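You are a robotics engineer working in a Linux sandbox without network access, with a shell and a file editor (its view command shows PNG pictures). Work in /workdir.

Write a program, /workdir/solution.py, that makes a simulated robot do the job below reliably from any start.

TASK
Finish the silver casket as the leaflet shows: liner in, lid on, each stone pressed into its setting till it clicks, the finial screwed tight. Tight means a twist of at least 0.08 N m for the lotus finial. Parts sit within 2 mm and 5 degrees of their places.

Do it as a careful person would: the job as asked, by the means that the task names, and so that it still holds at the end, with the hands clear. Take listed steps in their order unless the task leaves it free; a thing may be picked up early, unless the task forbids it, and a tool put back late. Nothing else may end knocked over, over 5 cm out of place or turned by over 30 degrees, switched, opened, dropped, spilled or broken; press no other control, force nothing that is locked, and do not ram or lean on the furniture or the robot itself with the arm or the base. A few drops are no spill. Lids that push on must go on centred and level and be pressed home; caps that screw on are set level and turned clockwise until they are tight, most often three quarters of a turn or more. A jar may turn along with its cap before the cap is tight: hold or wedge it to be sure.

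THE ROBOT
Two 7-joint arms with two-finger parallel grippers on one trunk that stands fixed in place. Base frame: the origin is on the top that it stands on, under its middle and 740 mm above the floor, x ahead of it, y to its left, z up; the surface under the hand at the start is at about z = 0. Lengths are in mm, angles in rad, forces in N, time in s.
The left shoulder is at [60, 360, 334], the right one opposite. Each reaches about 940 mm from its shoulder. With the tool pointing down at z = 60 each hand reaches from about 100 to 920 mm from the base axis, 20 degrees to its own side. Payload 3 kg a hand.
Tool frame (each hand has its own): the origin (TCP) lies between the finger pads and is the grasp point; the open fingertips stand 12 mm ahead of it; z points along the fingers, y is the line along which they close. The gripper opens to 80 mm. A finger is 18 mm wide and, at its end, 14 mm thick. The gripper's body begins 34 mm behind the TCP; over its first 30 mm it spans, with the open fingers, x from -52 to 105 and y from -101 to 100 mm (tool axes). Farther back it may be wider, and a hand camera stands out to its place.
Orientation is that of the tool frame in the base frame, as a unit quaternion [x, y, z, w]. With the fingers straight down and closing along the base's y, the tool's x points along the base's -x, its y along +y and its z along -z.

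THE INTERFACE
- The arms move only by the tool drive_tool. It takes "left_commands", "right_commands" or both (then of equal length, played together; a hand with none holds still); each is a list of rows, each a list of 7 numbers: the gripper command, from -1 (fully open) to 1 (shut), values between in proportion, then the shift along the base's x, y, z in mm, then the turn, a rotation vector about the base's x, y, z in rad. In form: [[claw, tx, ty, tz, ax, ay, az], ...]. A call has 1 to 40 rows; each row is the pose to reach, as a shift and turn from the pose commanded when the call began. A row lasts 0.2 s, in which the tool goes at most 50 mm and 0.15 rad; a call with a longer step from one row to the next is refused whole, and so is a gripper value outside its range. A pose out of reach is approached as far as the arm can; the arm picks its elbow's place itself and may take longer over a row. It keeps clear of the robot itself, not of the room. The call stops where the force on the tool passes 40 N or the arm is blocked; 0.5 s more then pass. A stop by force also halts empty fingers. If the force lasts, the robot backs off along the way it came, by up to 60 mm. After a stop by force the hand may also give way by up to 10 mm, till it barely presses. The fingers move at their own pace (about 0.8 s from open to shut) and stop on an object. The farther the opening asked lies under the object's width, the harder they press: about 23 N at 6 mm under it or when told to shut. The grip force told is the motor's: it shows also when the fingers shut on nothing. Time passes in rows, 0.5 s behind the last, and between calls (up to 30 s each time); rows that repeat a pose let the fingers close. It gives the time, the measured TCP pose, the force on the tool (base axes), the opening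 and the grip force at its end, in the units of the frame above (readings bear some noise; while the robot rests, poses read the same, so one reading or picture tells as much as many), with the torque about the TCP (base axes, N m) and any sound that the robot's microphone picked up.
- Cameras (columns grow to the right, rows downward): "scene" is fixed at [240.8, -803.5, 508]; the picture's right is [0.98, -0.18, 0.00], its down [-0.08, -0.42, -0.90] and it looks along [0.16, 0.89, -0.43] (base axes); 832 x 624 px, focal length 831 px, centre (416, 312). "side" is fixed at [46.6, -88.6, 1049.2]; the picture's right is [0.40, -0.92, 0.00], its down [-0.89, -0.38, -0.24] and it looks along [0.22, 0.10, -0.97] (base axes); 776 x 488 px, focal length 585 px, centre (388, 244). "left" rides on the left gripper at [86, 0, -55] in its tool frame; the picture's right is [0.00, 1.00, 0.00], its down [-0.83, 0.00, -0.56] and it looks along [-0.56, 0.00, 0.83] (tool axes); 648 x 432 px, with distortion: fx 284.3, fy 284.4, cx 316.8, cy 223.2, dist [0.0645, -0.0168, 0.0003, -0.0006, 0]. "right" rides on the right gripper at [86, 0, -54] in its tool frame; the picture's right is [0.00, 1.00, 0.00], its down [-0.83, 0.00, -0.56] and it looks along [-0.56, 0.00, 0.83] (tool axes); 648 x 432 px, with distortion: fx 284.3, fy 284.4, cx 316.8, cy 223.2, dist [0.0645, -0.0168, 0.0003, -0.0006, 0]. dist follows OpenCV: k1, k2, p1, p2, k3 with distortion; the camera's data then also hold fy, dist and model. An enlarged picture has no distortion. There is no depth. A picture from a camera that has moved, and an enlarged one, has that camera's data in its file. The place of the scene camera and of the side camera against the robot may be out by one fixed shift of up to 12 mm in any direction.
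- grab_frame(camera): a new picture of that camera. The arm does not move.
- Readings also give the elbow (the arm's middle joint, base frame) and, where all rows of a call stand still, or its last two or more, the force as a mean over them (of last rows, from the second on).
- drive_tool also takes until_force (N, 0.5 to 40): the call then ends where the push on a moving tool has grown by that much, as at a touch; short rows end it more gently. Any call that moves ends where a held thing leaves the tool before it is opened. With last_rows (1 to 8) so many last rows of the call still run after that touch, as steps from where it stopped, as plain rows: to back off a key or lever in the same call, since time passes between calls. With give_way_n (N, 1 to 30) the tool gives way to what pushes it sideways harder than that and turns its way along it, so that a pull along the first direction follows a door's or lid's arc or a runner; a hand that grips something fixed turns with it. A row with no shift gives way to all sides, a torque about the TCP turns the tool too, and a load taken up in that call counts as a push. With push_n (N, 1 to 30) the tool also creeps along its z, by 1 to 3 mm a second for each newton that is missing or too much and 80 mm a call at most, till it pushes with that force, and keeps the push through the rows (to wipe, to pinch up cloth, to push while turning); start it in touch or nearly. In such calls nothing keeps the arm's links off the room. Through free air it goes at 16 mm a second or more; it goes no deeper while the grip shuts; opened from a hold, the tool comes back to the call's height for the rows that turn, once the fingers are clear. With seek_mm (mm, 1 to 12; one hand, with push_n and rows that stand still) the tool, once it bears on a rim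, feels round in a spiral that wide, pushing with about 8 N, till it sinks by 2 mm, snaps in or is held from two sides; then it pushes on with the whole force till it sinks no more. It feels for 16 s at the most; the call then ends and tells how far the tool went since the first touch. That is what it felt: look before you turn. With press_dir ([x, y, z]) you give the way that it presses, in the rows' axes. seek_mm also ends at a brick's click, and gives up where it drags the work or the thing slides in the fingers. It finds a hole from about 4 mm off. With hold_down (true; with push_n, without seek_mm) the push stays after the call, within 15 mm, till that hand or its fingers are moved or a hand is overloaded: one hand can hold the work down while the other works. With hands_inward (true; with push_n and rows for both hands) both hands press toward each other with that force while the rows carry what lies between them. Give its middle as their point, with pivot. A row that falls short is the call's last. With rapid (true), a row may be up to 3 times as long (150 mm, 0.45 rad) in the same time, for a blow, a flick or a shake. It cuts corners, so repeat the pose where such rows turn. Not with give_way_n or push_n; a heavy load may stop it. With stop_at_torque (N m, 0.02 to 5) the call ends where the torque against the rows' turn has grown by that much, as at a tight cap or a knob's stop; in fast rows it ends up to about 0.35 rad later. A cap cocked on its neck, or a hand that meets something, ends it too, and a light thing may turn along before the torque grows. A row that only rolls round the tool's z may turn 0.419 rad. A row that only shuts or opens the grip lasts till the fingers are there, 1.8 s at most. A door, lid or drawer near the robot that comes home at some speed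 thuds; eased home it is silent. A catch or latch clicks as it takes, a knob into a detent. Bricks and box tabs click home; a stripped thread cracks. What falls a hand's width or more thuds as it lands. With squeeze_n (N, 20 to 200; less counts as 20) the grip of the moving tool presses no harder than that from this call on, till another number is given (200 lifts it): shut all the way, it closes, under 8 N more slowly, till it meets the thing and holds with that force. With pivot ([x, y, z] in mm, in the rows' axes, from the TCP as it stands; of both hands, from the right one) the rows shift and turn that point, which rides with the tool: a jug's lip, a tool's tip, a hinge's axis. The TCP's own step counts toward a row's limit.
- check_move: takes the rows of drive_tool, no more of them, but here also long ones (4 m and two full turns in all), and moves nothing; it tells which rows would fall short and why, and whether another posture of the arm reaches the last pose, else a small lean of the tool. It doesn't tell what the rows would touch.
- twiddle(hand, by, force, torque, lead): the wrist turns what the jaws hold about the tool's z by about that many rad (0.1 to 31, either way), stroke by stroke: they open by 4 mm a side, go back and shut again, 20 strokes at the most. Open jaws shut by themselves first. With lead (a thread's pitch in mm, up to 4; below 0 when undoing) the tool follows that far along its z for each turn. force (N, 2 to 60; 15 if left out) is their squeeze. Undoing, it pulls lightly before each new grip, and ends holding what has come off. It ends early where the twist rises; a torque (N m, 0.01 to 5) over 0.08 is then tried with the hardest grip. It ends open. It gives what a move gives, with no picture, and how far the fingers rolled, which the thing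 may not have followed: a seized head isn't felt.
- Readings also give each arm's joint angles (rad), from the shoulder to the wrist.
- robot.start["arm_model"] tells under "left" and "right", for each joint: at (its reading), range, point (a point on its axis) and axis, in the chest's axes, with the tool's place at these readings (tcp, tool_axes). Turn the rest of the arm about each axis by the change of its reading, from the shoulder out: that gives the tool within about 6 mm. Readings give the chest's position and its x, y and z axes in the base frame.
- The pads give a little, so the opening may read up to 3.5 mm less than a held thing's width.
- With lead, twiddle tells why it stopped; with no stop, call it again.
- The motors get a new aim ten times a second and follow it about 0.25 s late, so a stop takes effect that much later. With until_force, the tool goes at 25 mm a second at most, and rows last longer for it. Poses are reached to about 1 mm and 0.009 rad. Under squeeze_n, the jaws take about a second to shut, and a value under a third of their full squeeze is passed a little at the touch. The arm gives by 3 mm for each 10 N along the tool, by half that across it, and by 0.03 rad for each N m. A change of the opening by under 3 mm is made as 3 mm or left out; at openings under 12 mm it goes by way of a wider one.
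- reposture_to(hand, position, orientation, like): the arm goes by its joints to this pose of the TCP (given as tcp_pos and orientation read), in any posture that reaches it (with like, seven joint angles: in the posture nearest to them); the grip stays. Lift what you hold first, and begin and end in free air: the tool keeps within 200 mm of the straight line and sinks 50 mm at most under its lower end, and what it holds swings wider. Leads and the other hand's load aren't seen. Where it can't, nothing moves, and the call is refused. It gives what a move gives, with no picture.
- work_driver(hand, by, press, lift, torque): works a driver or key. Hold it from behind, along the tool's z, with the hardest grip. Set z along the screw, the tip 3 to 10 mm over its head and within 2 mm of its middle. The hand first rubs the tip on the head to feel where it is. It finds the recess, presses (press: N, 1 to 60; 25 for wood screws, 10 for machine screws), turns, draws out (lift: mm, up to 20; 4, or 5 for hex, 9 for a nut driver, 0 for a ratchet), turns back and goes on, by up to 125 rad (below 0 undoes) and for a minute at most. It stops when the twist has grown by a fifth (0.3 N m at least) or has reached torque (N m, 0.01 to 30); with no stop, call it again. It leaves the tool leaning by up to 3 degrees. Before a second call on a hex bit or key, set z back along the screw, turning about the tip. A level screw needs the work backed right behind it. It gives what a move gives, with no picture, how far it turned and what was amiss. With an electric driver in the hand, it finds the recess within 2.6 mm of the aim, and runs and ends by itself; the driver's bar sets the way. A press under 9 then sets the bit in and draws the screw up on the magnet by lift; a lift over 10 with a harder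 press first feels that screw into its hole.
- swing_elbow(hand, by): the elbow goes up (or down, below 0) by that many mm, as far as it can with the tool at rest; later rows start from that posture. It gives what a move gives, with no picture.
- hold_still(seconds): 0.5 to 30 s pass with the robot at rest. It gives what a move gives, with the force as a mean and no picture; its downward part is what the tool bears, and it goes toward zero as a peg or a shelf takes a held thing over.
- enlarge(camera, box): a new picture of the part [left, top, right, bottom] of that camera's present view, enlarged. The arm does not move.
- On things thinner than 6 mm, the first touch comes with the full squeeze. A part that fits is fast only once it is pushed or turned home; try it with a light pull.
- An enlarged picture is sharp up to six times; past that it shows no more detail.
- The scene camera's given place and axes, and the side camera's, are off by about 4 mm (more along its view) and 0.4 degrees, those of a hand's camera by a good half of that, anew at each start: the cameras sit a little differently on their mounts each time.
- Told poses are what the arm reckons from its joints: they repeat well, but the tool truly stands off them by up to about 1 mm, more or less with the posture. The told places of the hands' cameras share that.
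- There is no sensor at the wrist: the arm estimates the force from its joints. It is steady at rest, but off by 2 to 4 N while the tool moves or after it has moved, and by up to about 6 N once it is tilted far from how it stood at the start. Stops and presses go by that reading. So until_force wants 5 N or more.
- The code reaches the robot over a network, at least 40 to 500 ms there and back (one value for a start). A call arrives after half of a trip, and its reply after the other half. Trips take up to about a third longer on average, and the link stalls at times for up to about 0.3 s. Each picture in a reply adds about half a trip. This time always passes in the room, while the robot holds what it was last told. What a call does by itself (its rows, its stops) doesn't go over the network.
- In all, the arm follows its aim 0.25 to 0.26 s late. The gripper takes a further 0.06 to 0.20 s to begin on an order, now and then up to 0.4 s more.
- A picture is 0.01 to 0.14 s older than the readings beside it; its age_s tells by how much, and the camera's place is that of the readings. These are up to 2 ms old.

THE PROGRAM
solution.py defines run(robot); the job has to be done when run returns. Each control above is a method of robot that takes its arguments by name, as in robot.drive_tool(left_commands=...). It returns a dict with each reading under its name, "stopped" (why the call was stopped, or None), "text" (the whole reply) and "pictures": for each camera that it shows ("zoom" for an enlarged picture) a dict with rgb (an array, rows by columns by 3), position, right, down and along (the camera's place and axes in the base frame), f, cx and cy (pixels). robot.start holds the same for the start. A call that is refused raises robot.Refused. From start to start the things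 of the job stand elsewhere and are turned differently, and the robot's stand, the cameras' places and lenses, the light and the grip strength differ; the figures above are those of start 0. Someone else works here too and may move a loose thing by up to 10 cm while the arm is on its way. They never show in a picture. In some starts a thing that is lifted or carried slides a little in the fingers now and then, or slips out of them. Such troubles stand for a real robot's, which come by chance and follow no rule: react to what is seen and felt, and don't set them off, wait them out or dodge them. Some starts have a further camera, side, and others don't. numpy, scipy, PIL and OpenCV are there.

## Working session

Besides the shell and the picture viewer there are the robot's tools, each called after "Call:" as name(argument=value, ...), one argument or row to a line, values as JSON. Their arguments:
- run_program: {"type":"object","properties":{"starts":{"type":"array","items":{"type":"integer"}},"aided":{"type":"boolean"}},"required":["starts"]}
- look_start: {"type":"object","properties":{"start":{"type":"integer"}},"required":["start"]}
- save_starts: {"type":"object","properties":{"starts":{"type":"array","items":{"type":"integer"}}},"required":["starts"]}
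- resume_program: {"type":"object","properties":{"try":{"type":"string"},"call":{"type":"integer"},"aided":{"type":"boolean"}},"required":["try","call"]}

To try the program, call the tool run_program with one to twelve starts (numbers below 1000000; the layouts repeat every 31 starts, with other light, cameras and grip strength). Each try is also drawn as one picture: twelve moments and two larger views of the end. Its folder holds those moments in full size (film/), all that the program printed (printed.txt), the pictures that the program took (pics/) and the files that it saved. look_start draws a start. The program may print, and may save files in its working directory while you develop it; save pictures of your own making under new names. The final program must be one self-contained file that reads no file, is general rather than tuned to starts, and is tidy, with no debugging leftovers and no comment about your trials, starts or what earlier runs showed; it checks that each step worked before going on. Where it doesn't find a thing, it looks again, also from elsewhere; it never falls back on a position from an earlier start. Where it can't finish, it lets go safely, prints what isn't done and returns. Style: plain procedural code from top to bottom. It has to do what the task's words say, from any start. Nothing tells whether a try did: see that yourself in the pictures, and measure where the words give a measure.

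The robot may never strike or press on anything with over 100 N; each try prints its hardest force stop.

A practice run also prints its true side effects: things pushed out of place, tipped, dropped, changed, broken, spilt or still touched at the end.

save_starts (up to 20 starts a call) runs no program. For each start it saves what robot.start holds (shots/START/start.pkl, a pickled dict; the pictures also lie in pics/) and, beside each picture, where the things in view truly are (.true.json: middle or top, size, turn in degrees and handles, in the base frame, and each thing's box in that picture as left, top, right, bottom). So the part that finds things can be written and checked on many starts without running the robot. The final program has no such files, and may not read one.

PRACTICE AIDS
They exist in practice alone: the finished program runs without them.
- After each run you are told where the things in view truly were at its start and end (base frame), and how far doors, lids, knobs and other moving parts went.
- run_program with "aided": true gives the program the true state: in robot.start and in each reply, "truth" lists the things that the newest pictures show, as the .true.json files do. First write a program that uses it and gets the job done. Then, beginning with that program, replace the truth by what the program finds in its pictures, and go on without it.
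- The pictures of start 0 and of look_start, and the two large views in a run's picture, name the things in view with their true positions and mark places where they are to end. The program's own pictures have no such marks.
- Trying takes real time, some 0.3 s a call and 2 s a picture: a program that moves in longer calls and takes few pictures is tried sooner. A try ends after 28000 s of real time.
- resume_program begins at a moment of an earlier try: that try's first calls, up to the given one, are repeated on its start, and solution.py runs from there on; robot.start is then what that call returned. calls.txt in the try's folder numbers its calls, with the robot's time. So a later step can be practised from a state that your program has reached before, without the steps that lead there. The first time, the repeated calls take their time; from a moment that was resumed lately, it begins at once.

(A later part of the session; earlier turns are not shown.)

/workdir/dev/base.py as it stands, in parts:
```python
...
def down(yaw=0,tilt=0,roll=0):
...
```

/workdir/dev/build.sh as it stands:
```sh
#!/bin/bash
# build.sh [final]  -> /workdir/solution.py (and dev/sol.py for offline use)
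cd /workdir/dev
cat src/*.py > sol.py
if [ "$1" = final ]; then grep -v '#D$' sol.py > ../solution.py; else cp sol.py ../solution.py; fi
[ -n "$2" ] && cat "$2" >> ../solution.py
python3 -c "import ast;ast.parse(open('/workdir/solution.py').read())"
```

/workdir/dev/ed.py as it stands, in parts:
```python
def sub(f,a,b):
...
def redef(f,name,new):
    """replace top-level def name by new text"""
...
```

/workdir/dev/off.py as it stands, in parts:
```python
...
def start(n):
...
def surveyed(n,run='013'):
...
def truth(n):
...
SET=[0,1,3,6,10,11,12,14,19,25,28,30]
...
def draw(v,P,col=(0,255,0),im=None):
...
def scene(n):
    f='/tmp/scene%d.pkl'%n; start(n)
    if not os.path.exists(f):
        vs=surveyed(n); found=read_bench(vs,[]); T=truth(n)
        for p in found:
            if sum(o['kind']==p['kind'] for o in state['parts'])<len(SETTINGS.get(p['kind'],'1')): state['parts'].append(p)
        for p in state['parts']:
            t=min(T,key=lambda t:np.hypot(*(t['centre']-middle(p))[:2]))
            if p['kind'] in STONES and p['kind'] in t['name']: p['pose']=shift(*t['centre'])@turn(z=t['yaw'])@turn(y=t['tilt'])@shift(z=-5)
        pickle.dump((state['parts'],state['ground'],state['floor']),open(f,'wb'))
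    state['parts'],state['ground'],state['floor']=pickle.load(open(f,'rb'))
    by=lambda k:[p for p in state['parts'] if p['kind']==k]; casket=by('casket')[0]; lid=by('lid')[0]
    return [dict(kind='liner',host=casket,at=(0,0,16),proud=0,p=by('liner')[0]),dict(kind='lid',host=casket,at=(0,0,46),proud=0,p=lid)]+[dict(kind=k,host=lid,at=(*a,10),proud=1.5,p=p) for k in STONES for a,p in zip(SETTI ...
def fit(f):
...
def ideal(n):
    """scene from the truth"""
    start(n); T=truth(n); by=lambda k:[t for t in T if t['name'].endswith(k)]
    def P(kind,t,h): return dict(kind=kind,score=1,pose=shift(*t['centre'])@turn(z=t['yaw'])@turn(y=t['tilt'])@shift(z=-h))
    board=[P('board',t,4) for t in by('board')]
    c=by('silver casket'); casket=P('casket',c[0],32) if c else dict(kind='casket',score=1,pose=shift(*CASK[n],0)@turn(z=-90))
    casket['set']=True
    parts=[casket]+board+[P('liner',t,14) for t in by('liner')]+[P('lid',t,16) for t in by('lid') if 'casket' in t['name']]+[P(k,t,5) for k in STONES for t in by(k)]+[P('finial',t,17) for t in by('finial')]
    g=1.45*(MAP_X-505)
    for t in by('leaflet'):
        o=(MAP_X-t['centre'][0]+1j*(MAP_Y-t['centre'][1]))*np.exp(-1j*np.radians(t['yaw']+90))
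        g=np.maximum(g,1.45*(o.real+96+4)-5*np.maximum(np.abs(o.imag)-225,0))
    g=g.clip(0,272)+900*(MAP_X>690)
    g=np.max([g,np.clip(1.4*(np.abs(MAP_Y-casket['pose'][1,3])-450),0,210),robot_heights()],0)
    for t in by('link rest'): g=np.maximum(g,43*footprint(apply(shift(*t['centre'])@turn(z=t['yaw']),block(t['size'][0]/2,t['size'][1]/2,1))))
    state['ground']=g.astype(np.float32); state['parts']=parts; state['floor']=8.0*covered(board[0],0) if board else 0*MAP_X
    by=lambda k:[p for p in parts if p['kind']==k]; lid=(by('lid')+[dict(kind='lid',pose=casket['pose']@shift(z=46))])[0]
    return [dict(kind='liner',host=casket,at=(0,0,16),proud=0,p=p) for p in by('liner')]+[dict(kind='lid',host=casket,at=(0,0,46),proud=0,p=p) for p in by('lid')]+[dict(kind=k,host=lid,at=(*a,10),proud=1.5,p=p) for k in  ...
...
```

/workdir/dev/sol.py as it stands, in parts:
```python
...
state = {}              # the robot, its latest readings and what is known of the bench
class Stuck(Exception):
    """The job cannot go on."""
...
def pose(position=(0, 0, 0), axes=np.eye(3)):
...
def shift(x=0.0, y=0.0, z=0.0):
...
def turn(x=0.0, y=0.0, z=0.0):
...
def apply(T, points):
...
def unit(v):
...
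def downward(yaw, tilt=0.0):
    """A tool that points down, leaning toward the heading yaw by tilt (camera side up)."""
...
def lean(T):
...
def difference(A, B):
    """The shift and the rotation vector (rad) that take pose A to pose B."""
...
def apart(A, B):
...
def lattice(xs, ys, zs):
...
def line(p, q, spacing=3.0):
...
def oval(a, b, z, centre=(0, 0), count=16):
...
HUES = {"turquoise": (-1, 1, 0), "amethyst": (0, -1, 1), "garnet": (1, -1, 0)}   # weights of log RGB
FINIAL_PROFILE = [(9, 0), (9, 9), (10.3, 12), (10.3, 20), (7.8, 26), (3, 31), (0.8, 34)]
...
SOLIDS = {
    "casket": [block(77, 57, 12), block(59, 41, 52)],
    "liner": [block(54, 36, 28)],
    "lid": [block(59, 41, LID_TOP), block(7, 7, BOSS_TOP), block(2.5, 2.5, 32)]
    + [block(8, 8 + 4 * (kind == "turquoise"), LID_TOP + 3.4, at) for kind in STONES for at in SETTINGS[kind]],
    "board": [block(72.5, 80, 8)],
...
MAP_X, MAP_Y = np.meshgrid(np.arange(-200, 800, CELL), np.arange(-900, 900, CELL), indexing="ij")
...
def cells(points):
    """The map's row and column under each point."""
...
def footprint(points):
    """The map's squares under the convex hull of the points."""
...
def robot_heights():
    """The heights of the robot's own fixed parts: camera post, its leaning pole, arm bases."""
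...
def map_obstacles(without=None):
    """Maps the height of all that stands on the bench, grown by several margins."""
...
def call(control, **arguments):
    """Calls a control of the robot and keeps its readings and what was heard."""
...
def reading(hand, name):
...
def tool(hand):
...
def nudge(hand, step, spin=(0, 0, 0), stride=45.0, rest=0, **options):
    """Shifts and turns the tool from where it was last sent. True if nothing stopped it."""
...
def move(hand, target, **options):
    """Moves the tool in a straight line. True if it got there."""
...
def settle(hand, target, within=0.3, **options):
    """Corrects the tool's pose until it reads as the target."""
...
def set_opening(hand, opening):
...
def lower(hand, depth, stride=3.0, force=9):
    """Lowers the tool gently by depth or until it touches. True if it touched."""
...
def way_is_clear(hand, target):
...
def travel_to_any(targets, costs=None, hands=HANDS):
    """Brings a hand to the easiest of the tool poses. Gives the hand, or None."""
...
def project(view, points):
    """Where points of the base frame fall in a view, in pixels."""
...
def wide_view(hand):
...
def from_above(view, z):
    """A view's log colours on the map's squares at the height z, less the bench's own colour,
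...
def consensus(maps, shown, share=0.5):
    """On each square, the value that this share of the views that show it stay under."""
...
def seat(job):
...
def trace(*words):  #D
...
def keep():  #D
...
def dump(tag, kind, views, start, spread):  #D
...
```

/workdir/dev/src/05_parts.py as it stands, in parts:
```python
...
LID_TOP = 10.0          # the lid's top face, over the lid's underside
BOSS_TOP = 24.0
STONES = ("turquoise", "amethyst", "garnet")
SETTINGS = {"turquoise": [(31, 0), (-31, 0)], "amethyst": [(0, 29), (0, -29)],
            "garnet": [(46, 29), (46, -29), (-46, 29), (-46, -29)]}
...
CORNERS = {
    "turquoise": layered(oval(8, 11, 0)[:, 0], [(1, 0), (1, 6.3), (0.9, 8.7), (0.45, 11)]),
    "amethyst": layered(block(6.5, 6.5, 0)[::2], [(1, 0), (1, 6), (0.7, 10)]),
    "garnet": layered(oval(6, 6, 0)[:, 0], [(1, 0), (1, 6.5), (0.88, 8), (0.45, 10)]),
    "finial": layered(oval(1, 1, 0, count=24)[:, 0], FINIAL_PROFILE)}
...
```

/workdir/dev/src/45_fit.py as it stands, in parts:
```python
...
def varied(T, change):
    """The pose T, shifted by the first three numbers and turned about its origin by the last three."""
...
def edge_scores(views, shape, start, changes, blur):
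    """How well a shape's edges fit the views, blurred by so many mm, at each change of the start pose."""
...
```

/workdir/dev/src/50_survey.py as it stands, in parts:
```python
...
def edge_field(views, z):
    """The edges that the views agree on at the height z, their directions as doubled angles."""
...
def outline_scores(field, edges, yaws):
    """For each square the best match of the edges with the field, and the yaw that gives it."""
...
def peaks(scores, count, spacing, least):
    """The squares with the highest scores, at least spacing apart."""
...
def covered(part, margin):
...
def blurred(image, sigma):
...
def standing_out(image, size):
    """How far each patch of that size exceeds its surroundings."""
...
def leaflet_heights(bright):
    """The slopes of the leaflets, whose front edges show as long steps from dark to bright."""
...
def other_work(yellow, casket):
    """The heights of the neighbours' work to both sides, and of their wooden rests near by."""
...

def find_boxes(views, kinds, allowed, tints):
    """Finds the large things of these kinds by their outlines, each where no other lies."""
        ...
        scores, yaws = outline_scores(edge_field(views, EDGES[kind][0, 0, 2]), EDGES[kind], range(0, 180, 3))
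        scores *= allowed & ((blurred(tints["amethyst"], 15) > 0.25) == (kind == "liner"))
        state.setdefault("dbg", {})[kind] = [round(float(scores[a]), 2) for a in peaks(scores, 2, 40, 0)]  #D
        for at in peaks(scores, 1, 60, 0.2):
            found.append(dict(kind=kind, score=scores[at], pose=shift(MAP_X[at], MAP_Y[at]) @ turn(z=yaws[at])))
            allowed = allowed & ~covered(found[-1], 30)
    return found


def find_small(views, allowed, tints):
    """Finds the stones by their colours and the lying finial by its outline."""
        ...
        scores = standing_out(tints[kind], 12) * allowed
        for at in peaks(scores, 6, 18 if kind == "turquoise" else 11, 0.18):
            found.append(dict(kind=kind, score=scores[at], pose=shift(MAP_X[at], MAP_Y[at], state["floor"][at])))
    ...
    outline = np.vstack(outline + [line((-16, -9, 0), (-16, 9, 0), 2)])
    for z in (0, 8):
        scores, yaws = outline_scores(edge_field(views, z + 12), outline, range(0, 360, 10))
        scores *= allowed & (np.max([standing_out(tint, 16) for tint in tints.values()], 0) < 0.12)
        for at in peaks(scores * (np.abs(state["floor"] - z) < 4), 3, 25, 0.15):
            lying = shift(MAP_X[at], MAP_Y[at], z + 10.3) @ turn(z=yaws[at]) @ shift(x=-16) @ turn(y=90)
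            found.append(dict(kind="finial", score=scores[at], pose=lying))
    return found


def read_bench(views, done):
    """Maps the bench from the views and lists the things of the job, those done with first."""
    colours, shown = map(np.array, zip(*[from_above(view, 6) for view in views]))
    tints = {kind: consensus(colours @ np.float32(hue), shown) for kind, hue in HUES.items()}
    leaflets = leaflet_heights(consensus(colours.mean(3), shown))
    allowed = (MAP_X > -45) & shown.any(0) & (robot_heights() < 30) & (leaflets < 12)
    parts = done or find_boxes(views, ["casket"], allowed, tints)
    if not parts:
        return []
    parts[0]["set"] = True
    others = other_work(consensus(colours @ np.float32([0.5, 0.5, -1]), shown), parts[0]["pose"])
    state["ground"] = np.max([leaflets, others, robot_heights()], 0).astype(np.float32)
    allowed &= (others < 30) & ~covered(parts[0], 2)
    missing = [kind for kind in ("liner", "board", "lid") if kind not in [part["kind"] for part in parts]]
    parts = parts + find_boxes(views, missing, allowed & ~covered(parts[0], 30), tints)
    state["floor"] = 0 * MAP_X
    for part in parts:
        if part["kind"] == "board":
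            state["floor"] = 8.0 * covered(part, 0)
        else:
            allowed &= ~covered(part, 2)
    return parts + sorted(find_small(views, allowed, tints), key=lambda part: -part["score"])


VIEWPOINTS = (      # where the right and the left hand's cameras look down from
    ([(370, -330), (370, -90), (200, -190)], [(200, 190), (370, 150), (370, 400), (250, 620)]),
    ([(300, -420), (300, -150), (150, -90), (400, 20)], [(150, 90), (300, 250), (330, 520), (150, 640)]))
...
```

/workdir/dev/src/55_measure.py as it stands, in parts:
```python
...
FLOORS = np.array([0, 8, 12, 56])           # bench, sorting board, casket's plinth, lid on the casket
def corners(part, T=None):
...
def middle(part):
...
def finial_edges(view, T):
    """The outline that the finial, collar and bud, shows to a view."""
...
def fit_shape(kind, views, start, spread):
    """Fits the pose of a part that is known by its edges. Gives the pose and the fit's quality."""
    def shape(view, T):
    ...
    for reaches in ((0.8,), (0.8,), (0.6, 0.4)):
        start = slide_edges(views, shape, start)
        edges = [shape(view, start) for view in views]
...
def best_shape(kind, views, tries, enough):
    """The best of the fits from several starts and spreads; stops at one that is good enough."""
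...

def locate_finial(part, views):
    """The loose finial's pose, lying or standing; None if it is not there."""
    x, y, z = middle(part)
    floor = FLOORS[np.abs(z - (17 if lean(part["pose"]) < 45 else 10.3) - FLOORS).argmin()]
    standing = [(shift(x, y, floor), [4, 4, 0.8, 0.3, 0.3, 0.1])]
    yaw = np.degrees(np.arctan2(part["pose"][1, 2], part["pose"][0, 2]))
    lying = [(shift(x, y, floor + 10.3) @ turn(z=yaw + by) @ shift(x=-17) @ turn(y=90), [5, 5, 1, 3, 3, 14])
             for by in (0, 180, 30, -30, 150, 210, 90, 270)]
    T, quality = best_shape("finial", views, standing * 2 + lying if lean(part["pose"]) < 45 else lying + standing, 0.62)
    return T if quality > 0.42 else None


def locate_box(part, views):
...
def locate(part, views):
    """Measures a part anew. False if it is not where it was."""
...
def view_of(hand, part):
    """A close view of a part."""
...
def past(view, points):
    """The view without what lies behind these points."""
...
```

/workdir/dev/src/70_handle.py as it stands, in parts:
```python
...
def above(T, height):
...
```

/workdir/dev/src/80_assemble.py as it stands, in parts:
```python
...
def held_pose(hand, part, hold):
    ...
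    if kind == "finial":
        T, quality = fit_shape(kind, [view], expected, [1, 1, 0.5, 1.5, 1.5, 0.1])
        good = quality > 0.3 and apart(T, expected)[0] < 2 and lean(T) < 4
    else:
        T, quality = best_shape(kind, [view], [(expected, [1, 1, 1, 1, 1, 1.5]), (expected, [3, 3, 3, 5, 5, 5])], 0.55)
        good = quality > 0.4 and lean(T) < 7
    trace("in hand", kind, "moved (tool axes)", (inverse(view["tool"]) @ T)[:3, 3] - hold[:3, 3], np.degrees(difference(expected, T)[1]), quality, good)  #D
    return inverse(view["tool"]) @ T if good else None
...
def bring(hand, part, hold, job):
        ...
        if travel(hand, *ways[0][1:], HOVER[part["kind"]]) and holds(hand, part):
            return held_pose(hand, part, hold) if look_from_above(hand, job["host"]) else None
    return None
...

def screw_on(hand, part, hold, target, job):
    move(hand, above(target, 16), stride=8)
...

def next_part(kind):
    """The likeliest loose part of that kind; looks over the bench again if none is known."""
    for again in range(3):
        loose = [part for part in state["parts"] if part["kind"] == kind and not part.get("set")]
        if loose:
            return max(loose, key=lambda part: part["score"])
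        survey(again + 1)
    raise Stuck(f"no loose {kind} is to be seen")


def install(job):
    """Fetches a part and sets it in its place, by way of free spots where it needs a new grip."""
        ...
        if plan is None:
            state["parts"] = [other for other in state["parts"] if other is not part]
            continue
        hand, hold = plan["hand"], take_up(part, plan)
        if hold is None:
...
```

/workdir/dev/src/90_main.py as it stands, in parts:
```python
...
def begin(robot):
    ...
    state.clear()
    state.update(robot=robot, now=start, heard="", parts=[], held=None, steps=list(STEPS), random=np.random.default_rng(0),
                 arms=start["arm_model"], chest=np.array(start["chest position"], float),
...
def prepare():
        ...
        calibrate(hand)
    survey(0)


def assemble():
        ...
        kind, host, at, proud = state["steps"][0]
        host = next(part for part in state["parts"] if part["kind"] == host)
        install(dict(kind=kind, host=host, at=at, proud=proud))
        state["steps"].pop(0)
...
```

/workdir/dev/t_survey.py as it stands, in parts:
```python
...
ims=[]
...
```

View /workdir/v/a.png

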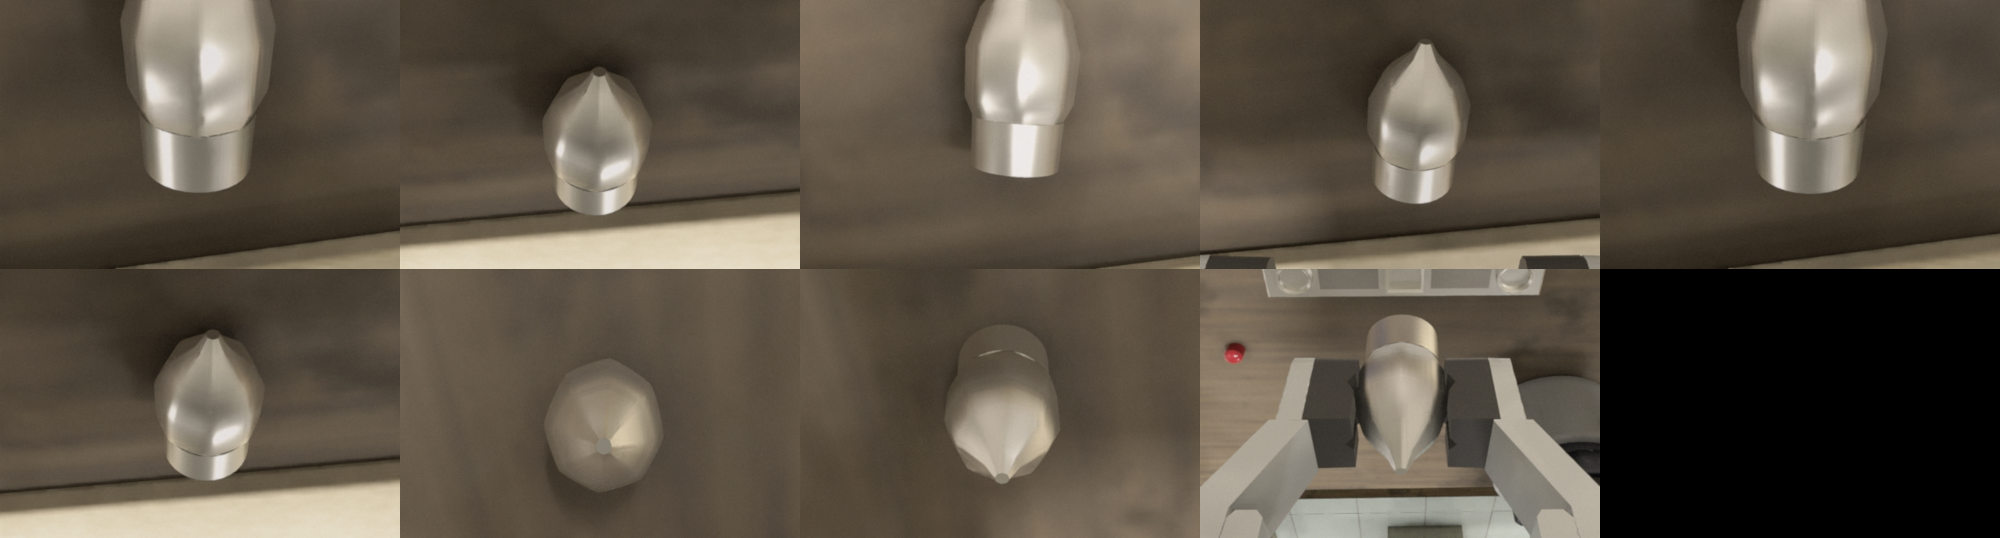

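```bash
cd /workdir/dev; python3 - <<'E'
from ed import *
redef('45_fit.py','slide_edges','''
def slide_edges(views, shape, start, step):
    """Tries all level shifts of a pose by up to 18 steps. Gives the best score and its pose."""
    steps = np.arange(-18, 19) * step
    changes = np.pad(lattice(steps, steps, [0]), ((0, 0), (0, 3)))
    scores = edge_scores(views, shape, start, changes, 0.6 * step)
    return scores.max(), varied(start, changes[scores.argmax()])
''')
sub('55_measure.py','start = slide_edges(views, shape, start)','start = slide_edges(views, shape, start, 0.35)[1]       # a fit may have caught the edge next to the right one')
redef('55_measure.py','locate_finial','''
def locate_finial(part, views):
    """The loose finial's pose, lying or standing; None if it is not there."""
    x, y, z = middle(part)
    dump("loc", "finial", views, part["pose"], None)  #D
    floor = FLOORS[np.abs(z - (17 if lean(part["pose"]) < 45 else 10.3) - FLOORS).argmin()]
    starts = [shift(x, y, floor + 10.3) @ turn(z=yaw) @ shift(x=-17) @ turn(y=90) for yaw in range(0, 360, 12)]
    found = sorted((slide_edges(views, finial_edges, T, 0.9) for T in starts + [shift(x, y, floor)]), key=lambda f: -f[0])
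    T, quality = best_shape("finial", views, [(T, [0.8, 0.8, 0.8, 0.2, 0.2, 4]) for _, T in found[:4]], 0.7)
    trace("   finial scores", [round(float(f[0]), 2) for f in found[:6]])  #D
    return T if quality > 0.4 else None
''')
E
./build.sh; cat > t_fin2.py <<'E'
from off import *
import sys
start(3); ims=[]
for f in sorted(sum([glob.glob('/workdir/runs/%s/fit_*finial.pkl'%r) for r in sys.argv[1:]],[])):
    kind,vs,T,sp,tr=fit(f); t=[t for t in tr if 'finial' in t['name']][0]
    if len(vs)<2 and T[2,3]>60: continue
    state['truth']=tr; t0=time.time(); p=dict(kind='finial',pose=shift(5,-4)@T); locate(p,vs); print(f[-38:],'%.1fs'%(time.time()-t0),'yaw',np.degrees(np.arctan2(p['pose'][1,2],p['pose'][0,2])).round(),t['yaw'])
    for v in vs: ims.append(cv2.resize(draw(v,apply(p['pose'],finial_edges(v,p['pose'])[:,0])),(400,300)))
ims+=[0*ims[0]]*(-len(ims)%4)
cv2.imwrite('../v/a.png',np.vstack([np.hstack(ims[k:k+4]) for k in range(0,len(ims),4)][:4]))
E
python3 t_fin2.py 024_start3; cat t_survey.py; python3 t_survey.py 2>&1 | cut -c1-260
```

```text
[0] shape finial [341.01 -92.06  11.41 162.78  90.97] [0.25, 0.33, 0.74]
[0]    finial scores [1.73, 1.61, 1.56, 1.52, 1.47, 1.47]
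[0]    truth err finial [-1.33  2.6   0.12] yaw -5.22 tilt 90
4_start3/fit_0288_010_shape_finial.pkl 1.9s yaw -11.0 168.0
[0] shape finial [ 340.66  -92.96   10.65 -168.36   90.66] [0.5, 0.19, 0.34, 0.19]
[0]    finial scores [1.62, 1.59, 1.58, 1.49, 1.42, 1.36]
[0]    truth err finial [-1.61  2.05 -0.54] yaw 23.64 tilt 90
4_start3/fit_0296_011_shape_finial.pkl 2.1s yaw -10.0 168.0
[0] shape finial [341.63 -92.18  11.83 132.99  90.25] [0.23, 0.26, 0.71]
[0]    finial scores [1.68, 1.59, 1.58, 1.48, 1.48, 1.46]
[0]    truth err finial [-0.72  2.38  0.76] yaw -35.01 tilt 90
4_start3/fit_0304_012_shape_finial.pkl 1.9s yaw -12.0 168.0
[0] shape finial [368.73 -90.73   0.05 -31.6    1.09] [0.56, 0.28, 0.3, 0.27]
[0]    finial scores [1.93, 1.42, 1.38, 1.36, 1.25, 1.21]
[0]    truth err finial [0.6  1.57 0.05] yaw -16.6 tilt 0
4_start3/fit_0337_013_shape_finial.pkl 2.2s yaw 114.0 75.0
from off import *
import sys
ims=[]
RUN=sys.argv[1] if len(sys.argv)>1 else '013'
for n in SET:
    vs=surveyed(n,RUN); t=time.time(); found=read_bench(vs,[]); ground=state['ground']; T=truth(n)
    out=[]
    for p in found:
        c=p['pose'][:3,3] if p['kind']!='finial' else apply(p['pose'],[0,0,17])
        d=[np.hypot(*(np.array(x['centre'])-c)[:2]) for x in T if p['kind'] in x['name'].split()[-1]]
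        out.append('%s %.2f/%s'%(p['kind'][:3],p['score'],'%.0f'%min(d) if d and min(d)<15 else 'X%.0f,%.0f'%(c[0],c[1])))
    print(n,'%.1fs'%(time.time()-t),[v[1:] for v in state['dbg'].values()],' '.join(out))
    o=cv2.applyColorMap(np.clip(ground,0,255).astype(np.uint8),cv2.COLORMAP_JET); o=o//2+np.clip(55+consensus(*map(np.array,zip(*[(c.mean(2),s) for c,s in [from_above(v,6) for v in vs]])))*60,0,127).astype(np.uint8)[...,None]
    for p in found: o[covered(p,0)&~cv2.erode(covered(p,0).astype(np.uint8),disc(2)).astype(bool)]=(0,0,0) if p['kind']!='finial' else (0,255,0)
    ims.append(np.ascontiguousarray(o[60:440,180:870][::-1,::-1]))
sheet('../v/m.png',ims,3,660)
0 13.5s [[0.37], [0.38], [0.31], [0.19]] cas 0.57/X266,12 lin 0.62/2 boa 0.71/2 lid 0.39/2 tur 0.74/2 gar 0.57/1 ame 0.56/6 gar 0.55/3 ame 0.54/2 gar 0.52/1 gar 0.51/3 tur 0.46/4 fin 0.43/4 fin 0.31/X482,57 fin 0.31/X351,-346 ame 0.20/X392,332 ame 0.20/X456,25
1 14.0s [[0.36], [0.4], [0.31], [0.21]] cas 0.60/2 lin 0.65/2 boa 0.75/1 lid 0.50/1 tur 0.67/5 tur 0.61/3 gar 0.54/2 ame 0.53/4 ame 0.52/3 gar 0.51/2 gar 0.51/4 gar 0.51/1 fin 0.44/3 fin 0.34/X488,221 fin 0.29/X294,-343 ame 0.26/X98,144 fin 0.21/X356,-67 ame 0
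3 13.5s [[0.35], [0.36], [0.33], [0.23]] cas 0.56/X214,108 lin 0.65/3 boa 0.78/3 lid 0.53/3 tur 0.61/3 ame 0.59/3 gar 0.58/1 tur 0.57/4 gar 0.57/3 ame 0.55/4 gar 0.54/4 gar 0.54/3 fin 0.50/5 fin 0.33/X305,-252 fin 0.28/X-4,567 fin 0.22/X304,-33 fin 0.22/X162,-
6 13.3s [[0.35], [0.37], [0.32], [0.21]] cas 0.57/1 lin 0.63/4 boa 0.69/2 lid 0.49/3 tur 0.71/1 gar 0.61/4 tur 0.59/5 gar 0.56/2 ame 0.55/1 gar 0.54/3 fin 0.53/3 gar 0.51/3 ame 0.49/2 fin 0.33/X241,400 fin 0.30/X492,201 fin 0.27/X249,4 fin 0.24/X362,-21 fin 0.
10 13.4s [[0.34], [0.37], [0.34], [0.15]] cas 0.58/1 lin 0.61/3 boa 0.81/1 lid 0.36/4 tur 0.63/2 tur 0.62/4 gar 0.57/2 gar 0.56/0 ame 0.56/1 gar 0.55/2 ame 0.54/3 gar 0.51/1 fin 0.49/2 fin 0.32/X305,-300 fin 0.29/X70,21 fin 0.22/X162,-167 ame 0.21/X-36,146 fin
11 13.1s [[0.36], [0.35], [0.33], [0.22]] cas 0.62/X264,62 lin 0.61/1 boa 0.74/X284,-124 lid 0.52/4 tur 0.62/2 fin 0.59/4 tur 0.58/7 gar 0.56/3 gar 0.54/X222,192 gar 0.52/X338,194 gar 0.51/4 ame 0.51/1 ame 0.50/1 fin 0.27/X64,27 fin 0.27/X422,3 ame 0.21/X10,17
12 13.1s [[0.41], [0.39], [0.34], [0.2]] cas 0.54/X262,262 lin 0.63/1 boa 0.68/2 lid 0.45/5 tur 0.68/3 gar 0.60/1 gar 0.59/2 gar 0.56/1 gar 0.56/1 ame 0.55/4 ame 0.53/3 tur 0.52/4 fin 0.51/4 fin 0.31/X405,440 fin 0.29/X484,405 fin 0.25/X242,137 ame 0.22/7 fin 
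14 13.2s [[0.34], [0.36], [0.3], [0.17]] cas 0.54/X262,60 lin 0.60/1 boa 0.67/3 lid 0.35/6 tur 0.65/2 tur 0.62/4 gar 0.58/2 ame 0.57/2 gar 0.57/2 gar 0.53/2 ame 0.52/3 fin 0.46/4 fin 0.31/X351,-300 fin 0.31/X369,288 fin 0.24/X352,-73 fin 0.24/X212,-179 gar 0.2
19 13.1s [[0.35], [0.33], [0.28], [0.17]] cas 0.53/X264,108 lin 0.57/8 boa 0.65/5 lid 0.41/0 tur 0.73/3 tur 0.59/6 gar 0.59/5 gar 0.57/X284,202 gar 0.56/4 ame 0.56/2 ame 0.54/5 fin 0.54/6 gar 0.52/5 fin 0.28/X221,28 fin 0.26/X261,28 ame 0.25/X58,200 ame 0.24/X
25 13.1s [[0.36], [0.37], [0.35], [0.18]] cas 0.62/X264,158 lin 0.70/2 boa 0.75/X284,-28 lid 0.44/2 tur 0.72/2 tur 0.59/2 gar 0.57/3 gar 0.54/2 gar 0.52/0 ame 0.52/2 ame 0.51/3 gar 0.49/4 fin 0.33/1 fin 0.30/X359,-200 fin 0.25/X-34,575 fin 0.25/X472,-307 ame 0
28 12.8s [[0.4], [0.38], [0.33], [0.19]] cas 0.57/1 lin 0.63/1 boa 0.76/X282,274 lid 0.43/0 tur 0.67/4 tur 0.61/5 gar 0.57/2 ame 0.57/4 gar 0.57/2 ame 0.57/1 gar 0.56/2 gar 0.55/2 fin 0.48/1 fin 0.37/X73,898 fin 0.32/X375,898 fin 0.25/X252,325 ame 0.22/X458,60
30 12.9s [[0.34], [0.35], [0.29], [0.21]] cas 0.49/X214,8 lin 0.59/1 boa 0.64/X196,-158 lid 0.49/1 tur 0.70/0 tur 0.58/2 gar 0.55/4 gar 0.54/4 gar 0.54/4 fin 0.49/4 gar 0.49/4 ame 0.47/4 ame 0.46/4 fin 0.32/X49,-254 fin 0.29/X93,-265 fin 0.28/X126,-203 fin 0.2
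```

```bash
cd /workdir/dev; python3 - <<'E'
from ed import *
sub('55_measure.py','for _, T in found[:4]], 0.7)','for _, T in found[:8]], 0.62)')
sub('05_parts.py','BOSS_TOP = 24.0\n','BOSS_TOP = 24.0\nPITCH = 0.8             # of the stud on the boss, which the finial runs down by about six turns\n')
redef('80_assemble.py','screw_on','''
def twist(hand, by):
    """Turns the finial with the fingers. Gives how far they rolled and why they stopped."""
    reply = call("twiddle", hand=hand, by=by, force=15, torque=0.14, lead=PITCH * np.sign(by).item())
    trace("twist", by, reply.get("fingers rolled"), reply["stopped"], tool(hand)[:3, 3], reading(hand, "width"))  #D
    return abs(reply.get("fingers rolled") or 0), reply["stopped"] or ""


def screw_on(hand, part, hold, target, job):
    """Sets the finial on the stud and screws it down. True if it ran down the thread to a tight
    stop; otherwise the hand takes it off again."""
    move(hand, above(target, 16), stride=8)
    settle(hand, above(target, 11), within=0.25)
    lower(hand, 12, stride=1, force=6)
    trace("finial down", difference(target, tool(hand))[0])  #D
    if tool(hand)[2, 3] < target[2, 3] + 7.6:
        keep()  #D
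        turned, stop = 0, ""
        while turned < 60 and not stop:
            rolled, stop = twist(hand, 12.6)
            turned += max(rolled, 1)
            state["opening"][hand] = float(reading(hand, "width"))
            nudge(hand, (*(target - tool(hand))[:2, 3], 0), stride=2)
        if turned > 22 and "twist" in stop:
            part["pose"], state["held"] = seat(job), None
            nudge(hand, (0, 0, 45), stride=8)
            return True
        for _ in range(3):
            if reading(hand, "grasp_force") < 3:
                twist(hand, -25.0)
        set_opening(hand, 0)
    nudge(hand, (0, 0, 45), stride=4)
    return False
''')
sub('80_assemble.py','''        T, quality = fit_shape(kind, [view], expected, [1, 1, 0.5, 1.5, 1.5, 0.1])
        good = quality > 0.3 and apart(T, expected)[0] < 2 and lean(T) < 4
    else:
        T, quality = best_shape(kind, [view], [(expected, [1, 1, 1, 1, 1, 1.5]), (expected, [3, 3, 3, 5, 5, 5])], 0.55)
        good = quality > 0.4 and lean(T) < 7
''','''        T, quality = fit_shape(kind, [view], expected, [1.5, 1.5, 0.1, 0.1, 0.1, 0.1])
        trace("in hand finial", difference(expected, T)[0], quality)  #D
        return hold if quality > 0.25 and apart(T, expected)[0] < 2.2 else None
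    T, quality = best_shape(kind, [view], [(expected, [1, 1, 1, 1, 1, 1.5]), (expected, [3, 3, 3, 5, 5, 5])], 0.55)
    good = quality > 0.4 and lean(T) < 7
''')
redef('70_handle.py','look_from_above','''
def in_sight(hand, T, part):
    """Whether the hand's camera has the whole part in its picture when the tool is at T."""
    lens = dict(state["lens"][hand], camera=T @ state["mount"][hand])
    pixels = project(lens, corners(part))
    return (pixels > 12).all() and (pixels < np.array(lens["rgb"].shape[1::-1]) - 12).all()


def look_from_above(hand, part):
    """Measures the part under the hand, from there and from a step aside."""
    hover, views = tool(hand), []
    level = unit(np.cross(hover[:3, 1], (0, 0, -1)))
    steps = [shift(*by * level) @ hover for by in (-70, -50)] + [shift(*50 * level + (0, 0, 25)) @ hover, above(hover, 50)]
    aside = next((T for T in steps if (part["kind"] not in CORNERS or in_sight(hand, T, part)) and way_is_clear(hand, T)), None)
    for place in [hover] if aside is None else [aside, hover]:
        move(hand, place, stride=25, rest=2)
        views.append(view_of(hand, part))
        if state["held"]:
            views[-1] = past(views[-1], apply(views[-1]["tool"], corners(*state["held"][1:])))
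    return locate(part, views)
''')
# survey: standing finial, fruitless spots
sub('50_survey.py','''        scores, yaws = outline_scores(edge_field(views, z + 12), outline, range(0, 360, 10))
        scores *= allowed & (np.max([standing_out(tint, 16) for tint in tints.values()], 0) < 0.12)
        for at in peaks(scores * (np.abs(state["floor"] - z) < 4), 3, 25, 0.15):
            lying = shift(MAP_X[at], MAP_Y[at], z + 10.3) @ turn(z=yaws[at]) @ shift(x=-16) @ turn(y=90)
            found.append(dict(kind="finial", score=scores[at], pose=lying))
''','''        field, possible = edge_field(views, z + 12), allowed & colourless & (np.abs(state["floor"] - z) < 4)
        scores, yaws = outline_scores(field, outline, range(0, 360, 10))
        for at in peaks(scores * possible, 5, 25, 0.15):
            lying = shift(MAP_X[at], MAP_Y[at], z + 10.3) @ turn(z=yaws[at]) @ shift(x=-16) @ turn(y=90)
            found.append(dict(kind="finial", score=scores[at], pose=lying))
''')
sub('50_survey.py','''    for z in (0, 8):
        field,''','''    colourless = np.max([standing_out(tint, 16) for tint in tints.values()], 0) < 0.12
    for z in (0, 8):
        field,''')
redef('50_survey.py','survey','''
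def survey():
    """Looks over the whole bench, from other places than the last time, and lists the loose parts anew."""
    views = []
    for hand, spots in zip(("right", "left"), VIEWPOINTS[state["surveys"] % 2]):
        for x, y in spots:
            targets = [shift(x, y, 370) @ downward(yaw, 33) @ shift(-86, 0, 54) for yaw in range(0, 360, 30)]
            if travel_to_any(targets, hands=[hand]):
                state["opening"][hand] = 8
                nudge(hand, (0, 0, 0), rest=2)
                views.append(wide_view(hand))
    state["surveys"] += 1
    found = read_bench(views, [part for part in state["parts"] if part.get("set")]) if views else []
    for part in found:
        for kind, place in state["missing"]:
            part["score"] *= 0.4 if kind == part["kind"] and np.linalg.norm(middle(part) - place) < 12 else 1
    state["parts"] = []
    for part in sorted(found, key=lambda part: (not part.get("set"), -part["score"])):
        if len(parts_of(part["kind"])) < len(SETTINGS.get(part["kind"], "1")):
            state["parts"].append(part)
    trace("survey", [(p["kind"][:3], round(float(p["score"]), 2), *np.round(middle(p)[:2]).astype(int).tolist()) for p in state["parts"] if not p.get("set")])  #D
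    map_obstacles()


def parts_of(kind):
    return [part for part in state["parts"] if part["kind"] == kind]
''')
sub('50_survey.py','return parts + sorted(find_small(views, allowed, tints), key=lambda part: -part["score"])','return parts + find_small(views, allowed, tints)')
redef('80_assemble.py','next_part','''
def next_part(kind):
    """The likeliest loose part of that kind; looks over the bench again if none is known."""
    for again in range(3):
        if again:
            survey()
        loose = [part for part in parts_of(kind) if not part.get("set")]
        if loose:
            return max(loose, key=lambda part: part["score"])
    raise Stuck(f"no loose {kind} is to be seen")
''')
sub('80_assemble.py','''            state["parts"] = [other for other in state["parts"] if other is not part]
            continue
''','''            state["missing"].append((kind, middle(part)))
            survey()
            continue
''')
sub('90_main.py','heard="", parts=[],','heard="", parts=[], missing=[], surveys=0,')
sub('90_main.py','''    survey(0)
''','''    for _ in range(3):
        survey()
        if parts_of("casket"):
            return
    raise Stuck("the casket is not to be seen")
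''')
sub('90_main.py','''        host = next(part for part in state["parts"] if part["kind"] == host)
        install(dict(kind=kind, host=host, at=at, proud=proud))''','''        install(dict(kind=kind, host=parts_of(host)[0], at=at, proud=proud))''')
E
./build.sh; python3 t_fin2.py 024_start3 | grep -c "truth err"; python3 - <<'E'
from off import *
for n in (14,19,25,30,3):
    vs=surveyed(n); found=read_bench(vs,[]); T=truth(n); out=[]
    for p in found:
        d=[np.hypot(*(np.array(x['centre'])-middle(p))[:2]) for x in T if p['kind'] in x['name'].split()[-1]]
        if p['kind'] in STONES and (p['score']<.46 and (p['score']>.24 or min(d)<15)): out.append((p['kind'],round(float(p['score']),2),round(min(d)),p['pose'][:3,3].tolist()))
    print(n,out,[(t['name'],t['centre']) for t in T if t['centre'][2] in(13,14) and 'liner' not in t['name']])
E
```

```text
4
14 [('garnet', 0.22, 2, [292.0, -132.0, 8.0])] [('round garnet', [294.0, -131.0, 13.0])]
19 [('amethyst', 0.25, 347, [58.0, 200.0, 0.0]), ('amethyst', 0.24, 338, [62.0, 98.0, 0.0])] [('round garnet', [247.0, -61.0, 13.0])]
25 [] []
30 [('amethyst', 0.46, 4, [262.0, -124.0, 8.0])] [('square amethyst', [259.0, -126.0, 13.0]), ('square amethyst', [175.0, -116.0, 13.0])]
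3 [] []
```

```bash
cd /workdir/dev; python3 - <<'E'
from off import *
rows=[]
for n,P in ((14,(294,-131,13)),(19,(247,-61,13))):
    vs=surveyed(n); ims=[]
    for v in vs:
        u=project(v,np.array(P,float)); ok=0<u[0]<648 and 0<u[1]<432 and v['free'][int(u[1]),int(u[0])]
        ims.append(cv2.resize(cv2.getRectSubPix(v['rgb'][:,:,::-1].copy(),(40,40),tuple(u)),(200,200),interpolation=0)*int(bool(ok)))
    colours, shown = map(np.array, zip(*[from_above(view, 6) for view in vs]))
    t=consensus(colours @ np.float32(HUES['garnet']), shown); i,j=cells(np.array(P,float))
    ims.append(cv2.cvtColor(cv2.resize((t[i-10:i+10,j-10:j+10]*150+60).clip(0,255).astype(np.uint8),(200,200),interpolation=0),cv2.COLOR_GRAY2BGR))
    rows.append(np.hstack(ims))
cv2.imwrite('../v/a.png',np.vstack(rows))
E
```

```text
(no output)
```

View /workdir/v/a.png

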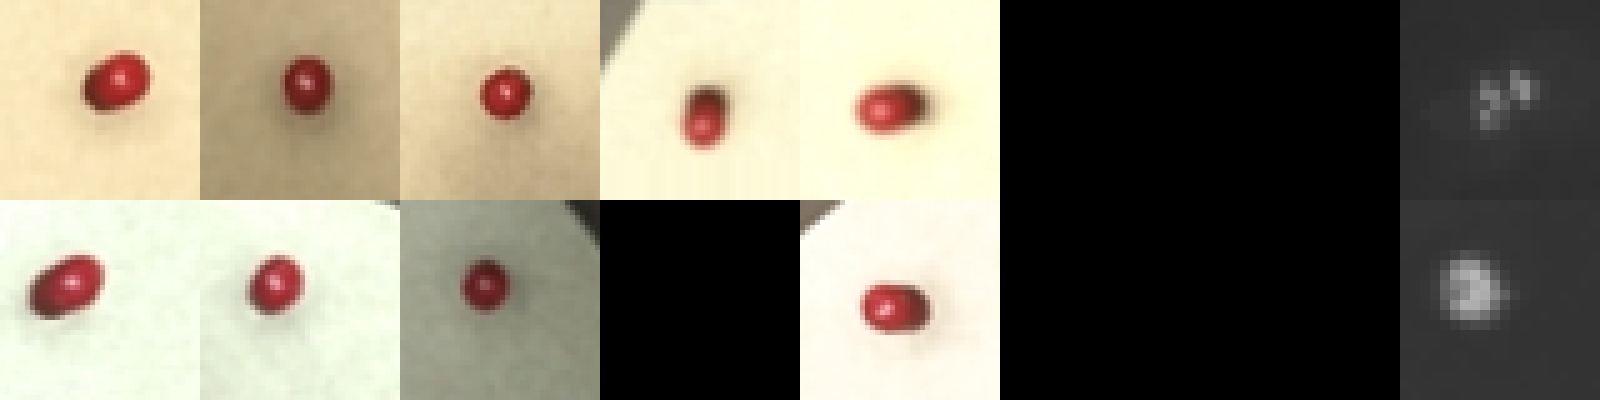

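```bash
cd /workdir/dev; python3 - <<'E'
from ed import *
redef('50_survey.py','find_small','''
def find_small(views, allowed, floor):
    """Finds the stones by their colours and the finial, lying or standing, by its outline."""
    colours, shown = map(np.array, zip(*[from_above(view, floor + 6) for view in views]))
    found, colourless = [], allowed
    for kind, hue in HUES.items():
        tint = consensus(colours @ np.float32(hue), shown, 0.62)
        scores = standing_out(tint, 12) * allowed
        colourless = colourless & (standing_out(tint, 16) < 0.12)
        for at in peaks(scores, 6, 18 if kind == "turquoise" else 11, 0.2):
            found.append(dict(kind=kind, score=scores[at], pose=shift(MAP_X[at], MAP_Y[at], floor[at])))
    flank = np.array([[z - 16, radius, 0] for radius, z in FINIAL_PROFILE])
    outline = [line(p * [1, side, 1], q * [1, side, 1], 2) for p, q in zip(flank, flank[1:]) for side in (1, -1)]
    lying = (np.vstack(outline + [line((-16, -9, 0), (-16, 9, 0), 2)]), range(0, 360, 10), 12, 1, shift(-16, 0, 10.3) @ turn(y=90))
    standing = (oval(10.3, 10.3, 0, count=32), [0], 18, 0.7, np.eye(4))
    for edges, headings, height, weight, attitude in (lying, standing):
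        scores, yaws = outline_scores(edge_field(views, floor + height), edges, headings)
        for at in peaks(scores * colourless, 6, 25, 0.15):
            place = shift(MAP_X[at], MAP_Y[at], floor[at]) @ turn(z=yaws[at]) @ attitude
            found.append(dict(kind="finial", score=weight * scores[at] * (1 if floor[at] < 10 else 0.5), pose=place))
    return found
''')
redef('50_survey.py','read_bench','''
def read_bench(views, done):
    """Maps the bench from the views and lists the things of the job, with those that are done."""
    colours, shown = map(np.array, zip(*[from_above(view, 6) for view in views]))
    blue = blurred(consensus(colours @ np.float32(HUES["amethyst"]), shown), 15) > 0.25
    leaflets = leaflet_heights(consensus(colours.mean(3), shown))
    allowed = (MAP_X > -45) & shown.any(0) & (robot_heights() < 30) & (leaflets < 12)
    parts = sorted(done, key=lambda part: part["pose"][2, 3]) or find_boxes(views, ["casket"], allowed, blue)
    if not parts:
        return []
    parts[0]["set"] = True
    others = other_work(consensus(colours @ np.float32([0.5, 0.5, -1]), shown), parts[0]["pose"])
    state["ground"] = np.max([leaflets, others, robot_heights()], 0).astype(np.float32)
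    allowed &= others < 30
    missing = [kind for kind in ("liner", "board", "lid") if kind not in [part["kind"] for part in parts]]
    parts = parts + find_boxes(views, missing, allowed & ~covered(parts[0], 30), blue)
    floor = 0 * MAP_X
    for part in parts:
        if part["kind"] in ("board", "casket") or part["kind"] == "lid" and part.get("set"):
            slab = apply(part["pose"], SOLIDS[part["kind"]][0])
            floor[footprint(slab)] = slab[:, 2].max()
            allowed |= footprint(slab)
        else:
            allowed &= ~covered(part, 2)
    return parts + find_small(views, allowed, floor)
''')
sub('50_survey.py','def find_boxes(views, kinds, allowed, tints):','def find_boxes(views, kinds, allowed, blue):')
sub('50_survey.py','''scores *= allowed & ((blurred(tints["amethyst"], 15) > 0.25) == (kind == "liner"))''','''scores *= allowed & (blue == (kind == "liner"))''')
sub('50_survey.py','''        state.setdefault("dbg", {})[kind] = [round(float(scores[a]), 2) for a in peaks(scores, 2, 40, 0)]  #D
''','')
sub('50_survey.py','''        for at in peaks(scores, 1, 60, 0.2):
            found.append(dict(kind=kind, score=scores[at], pose=shift(MAP_X[at], MAP_Y[at]) @ turn(z=yaws[at])))
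''','''        for at in peaks(scores * doubts(kind), 1, 60, 0.18):
            found.append(dict(kind=kind, score=scores[at], pose=shift(MAP_X[at], MAP_Y[at]) @ turn(z=yaws[at])))
''')
sub('50_survey.py','def find_boxes(','''def doubts(kind):
    """A weight for each square that is low where a close look did not find a thing of that kind."""
    weights = np.ones(MAP_X.shape)
    for x, y, _ in (place for other, place in state["missing"] if other == kind):
        weights[np.hypot(MAP_X - x, MAP_Y - y) < 12] *= 0.6
    return weights


def find_boxes(''')
sub('50_survey.py','scores = standing_out(tint, 12) * allowed','scores = standing_out(tint, 12) * allowed * doubts(kind)')
sub('50_survey.py','''        for at in peaks(scores * colourless, 6, 25, 0.15):
''','''        scores *= weight * colourless * doubts("finial") * np.where(floor < 10, 1, 0.5)
        for at in peaks(scores, 1, 25, 0.12):
''')
sub('50_survey.py','score=weight * scores[at] * (1 if floor[at] < 10 else 0.5), pose=place','score=scores[at], pose=place')
sub('50_survey.py','''    for part in found:
        for kind, place in state["missing"]:
            part["score"] *= 0.4 if kind == part["kind"] and np.linalg.norm(middle(part) - place) < 12 else 1
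''','')
sub('50_survey.py','peaks(scores, 6, 18 if','peaks(scores, 5, 18 if')
s=open('off.py').read().replace(",state['floor']),open","),open").replace(",state['floor']=pickle","=pickle").replace("; state['floor']=8.0*covered(board[0],0) if board else 0*MAP_X",""); open('off.py','w').write(s)
E
./build.sh; rm -f /tmp/scene*; cat > t_survey.py <<'E'
from off import *
import sys
for n in [int(a) for a in sys.argv[1:]] or SET:
    vs=surveyed(n); t=time.time(); found=read_bench(vs,[]); T=truth(n); out=[]
    for p in found:
        c=middle(p); d=[np.hypot(*(np.array(x['centre'])-c)[:2]) for x in T if p['kind'] in x['name'].split()[-1]]
        ok=d and min(d)<15
        if p['kind']=='finial' or p['kind'] in STONES and (not ok or p['score']<.45): out.append('%s %.2f/%s'%(p['kind'][:3],p['score'],'%.0f'%min(d) if ok else 'X%.0f,%.0f'%(c[0],c[1])))
    print(n,'%.1fs'%(time.time()-t),' '.join(out))
E
(python3 t_survey.py 0 1 3 6 10 11 & python3 t_survey.py 12 14 19 25 28 30; wait)
```

```text
12 12.8s ame 0.23/7 fin 0.51/4 fin 0.21/4
14 12.8s ame 0.21/X404,274 fin 0.46/4 fin 0.29/3
19 12.9s ame 0.25/X58,200 ame 0.23/X62,98 ame 0.23/X124,204 gar 0.57/X284,202 fin 0.54/6 fin 0.24/9
25 12.8s ame 0.23/X434,258 fin 0.30/X359,-200 fin 0.15/X-28,584
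28 12.8s ame 0.22/X458,602 fin 0.48/1 fin 0.28/4
30 13.0s ame 0.21/X166,212 fin 0.49/4 fin 0.20/10
0 12.9s ame 0.26/X102,-60 fin 0.43/4 fin 0.24/10
1 12.9s ame 0.25/8 ame 0.23/X96,144 fin 0.44/3 fin 0.25/8
3 13.5s ame 0.21/X246,324 ame 0.21/X206,264 fin 0.50/5 fin 0.24/5
6 13.7s ame 0.20/X308,354 fin 0.53/3 fin 0.24/7
10 13.3s ame 0.21/X-36,146 fin 0.49/2 fin 0.21/8
11 12.3s ame 0.21/X10,172 gar 0.54/X222,192 gar 0.52/X338,194 fin 0.59/4 fin 0.23/2
```

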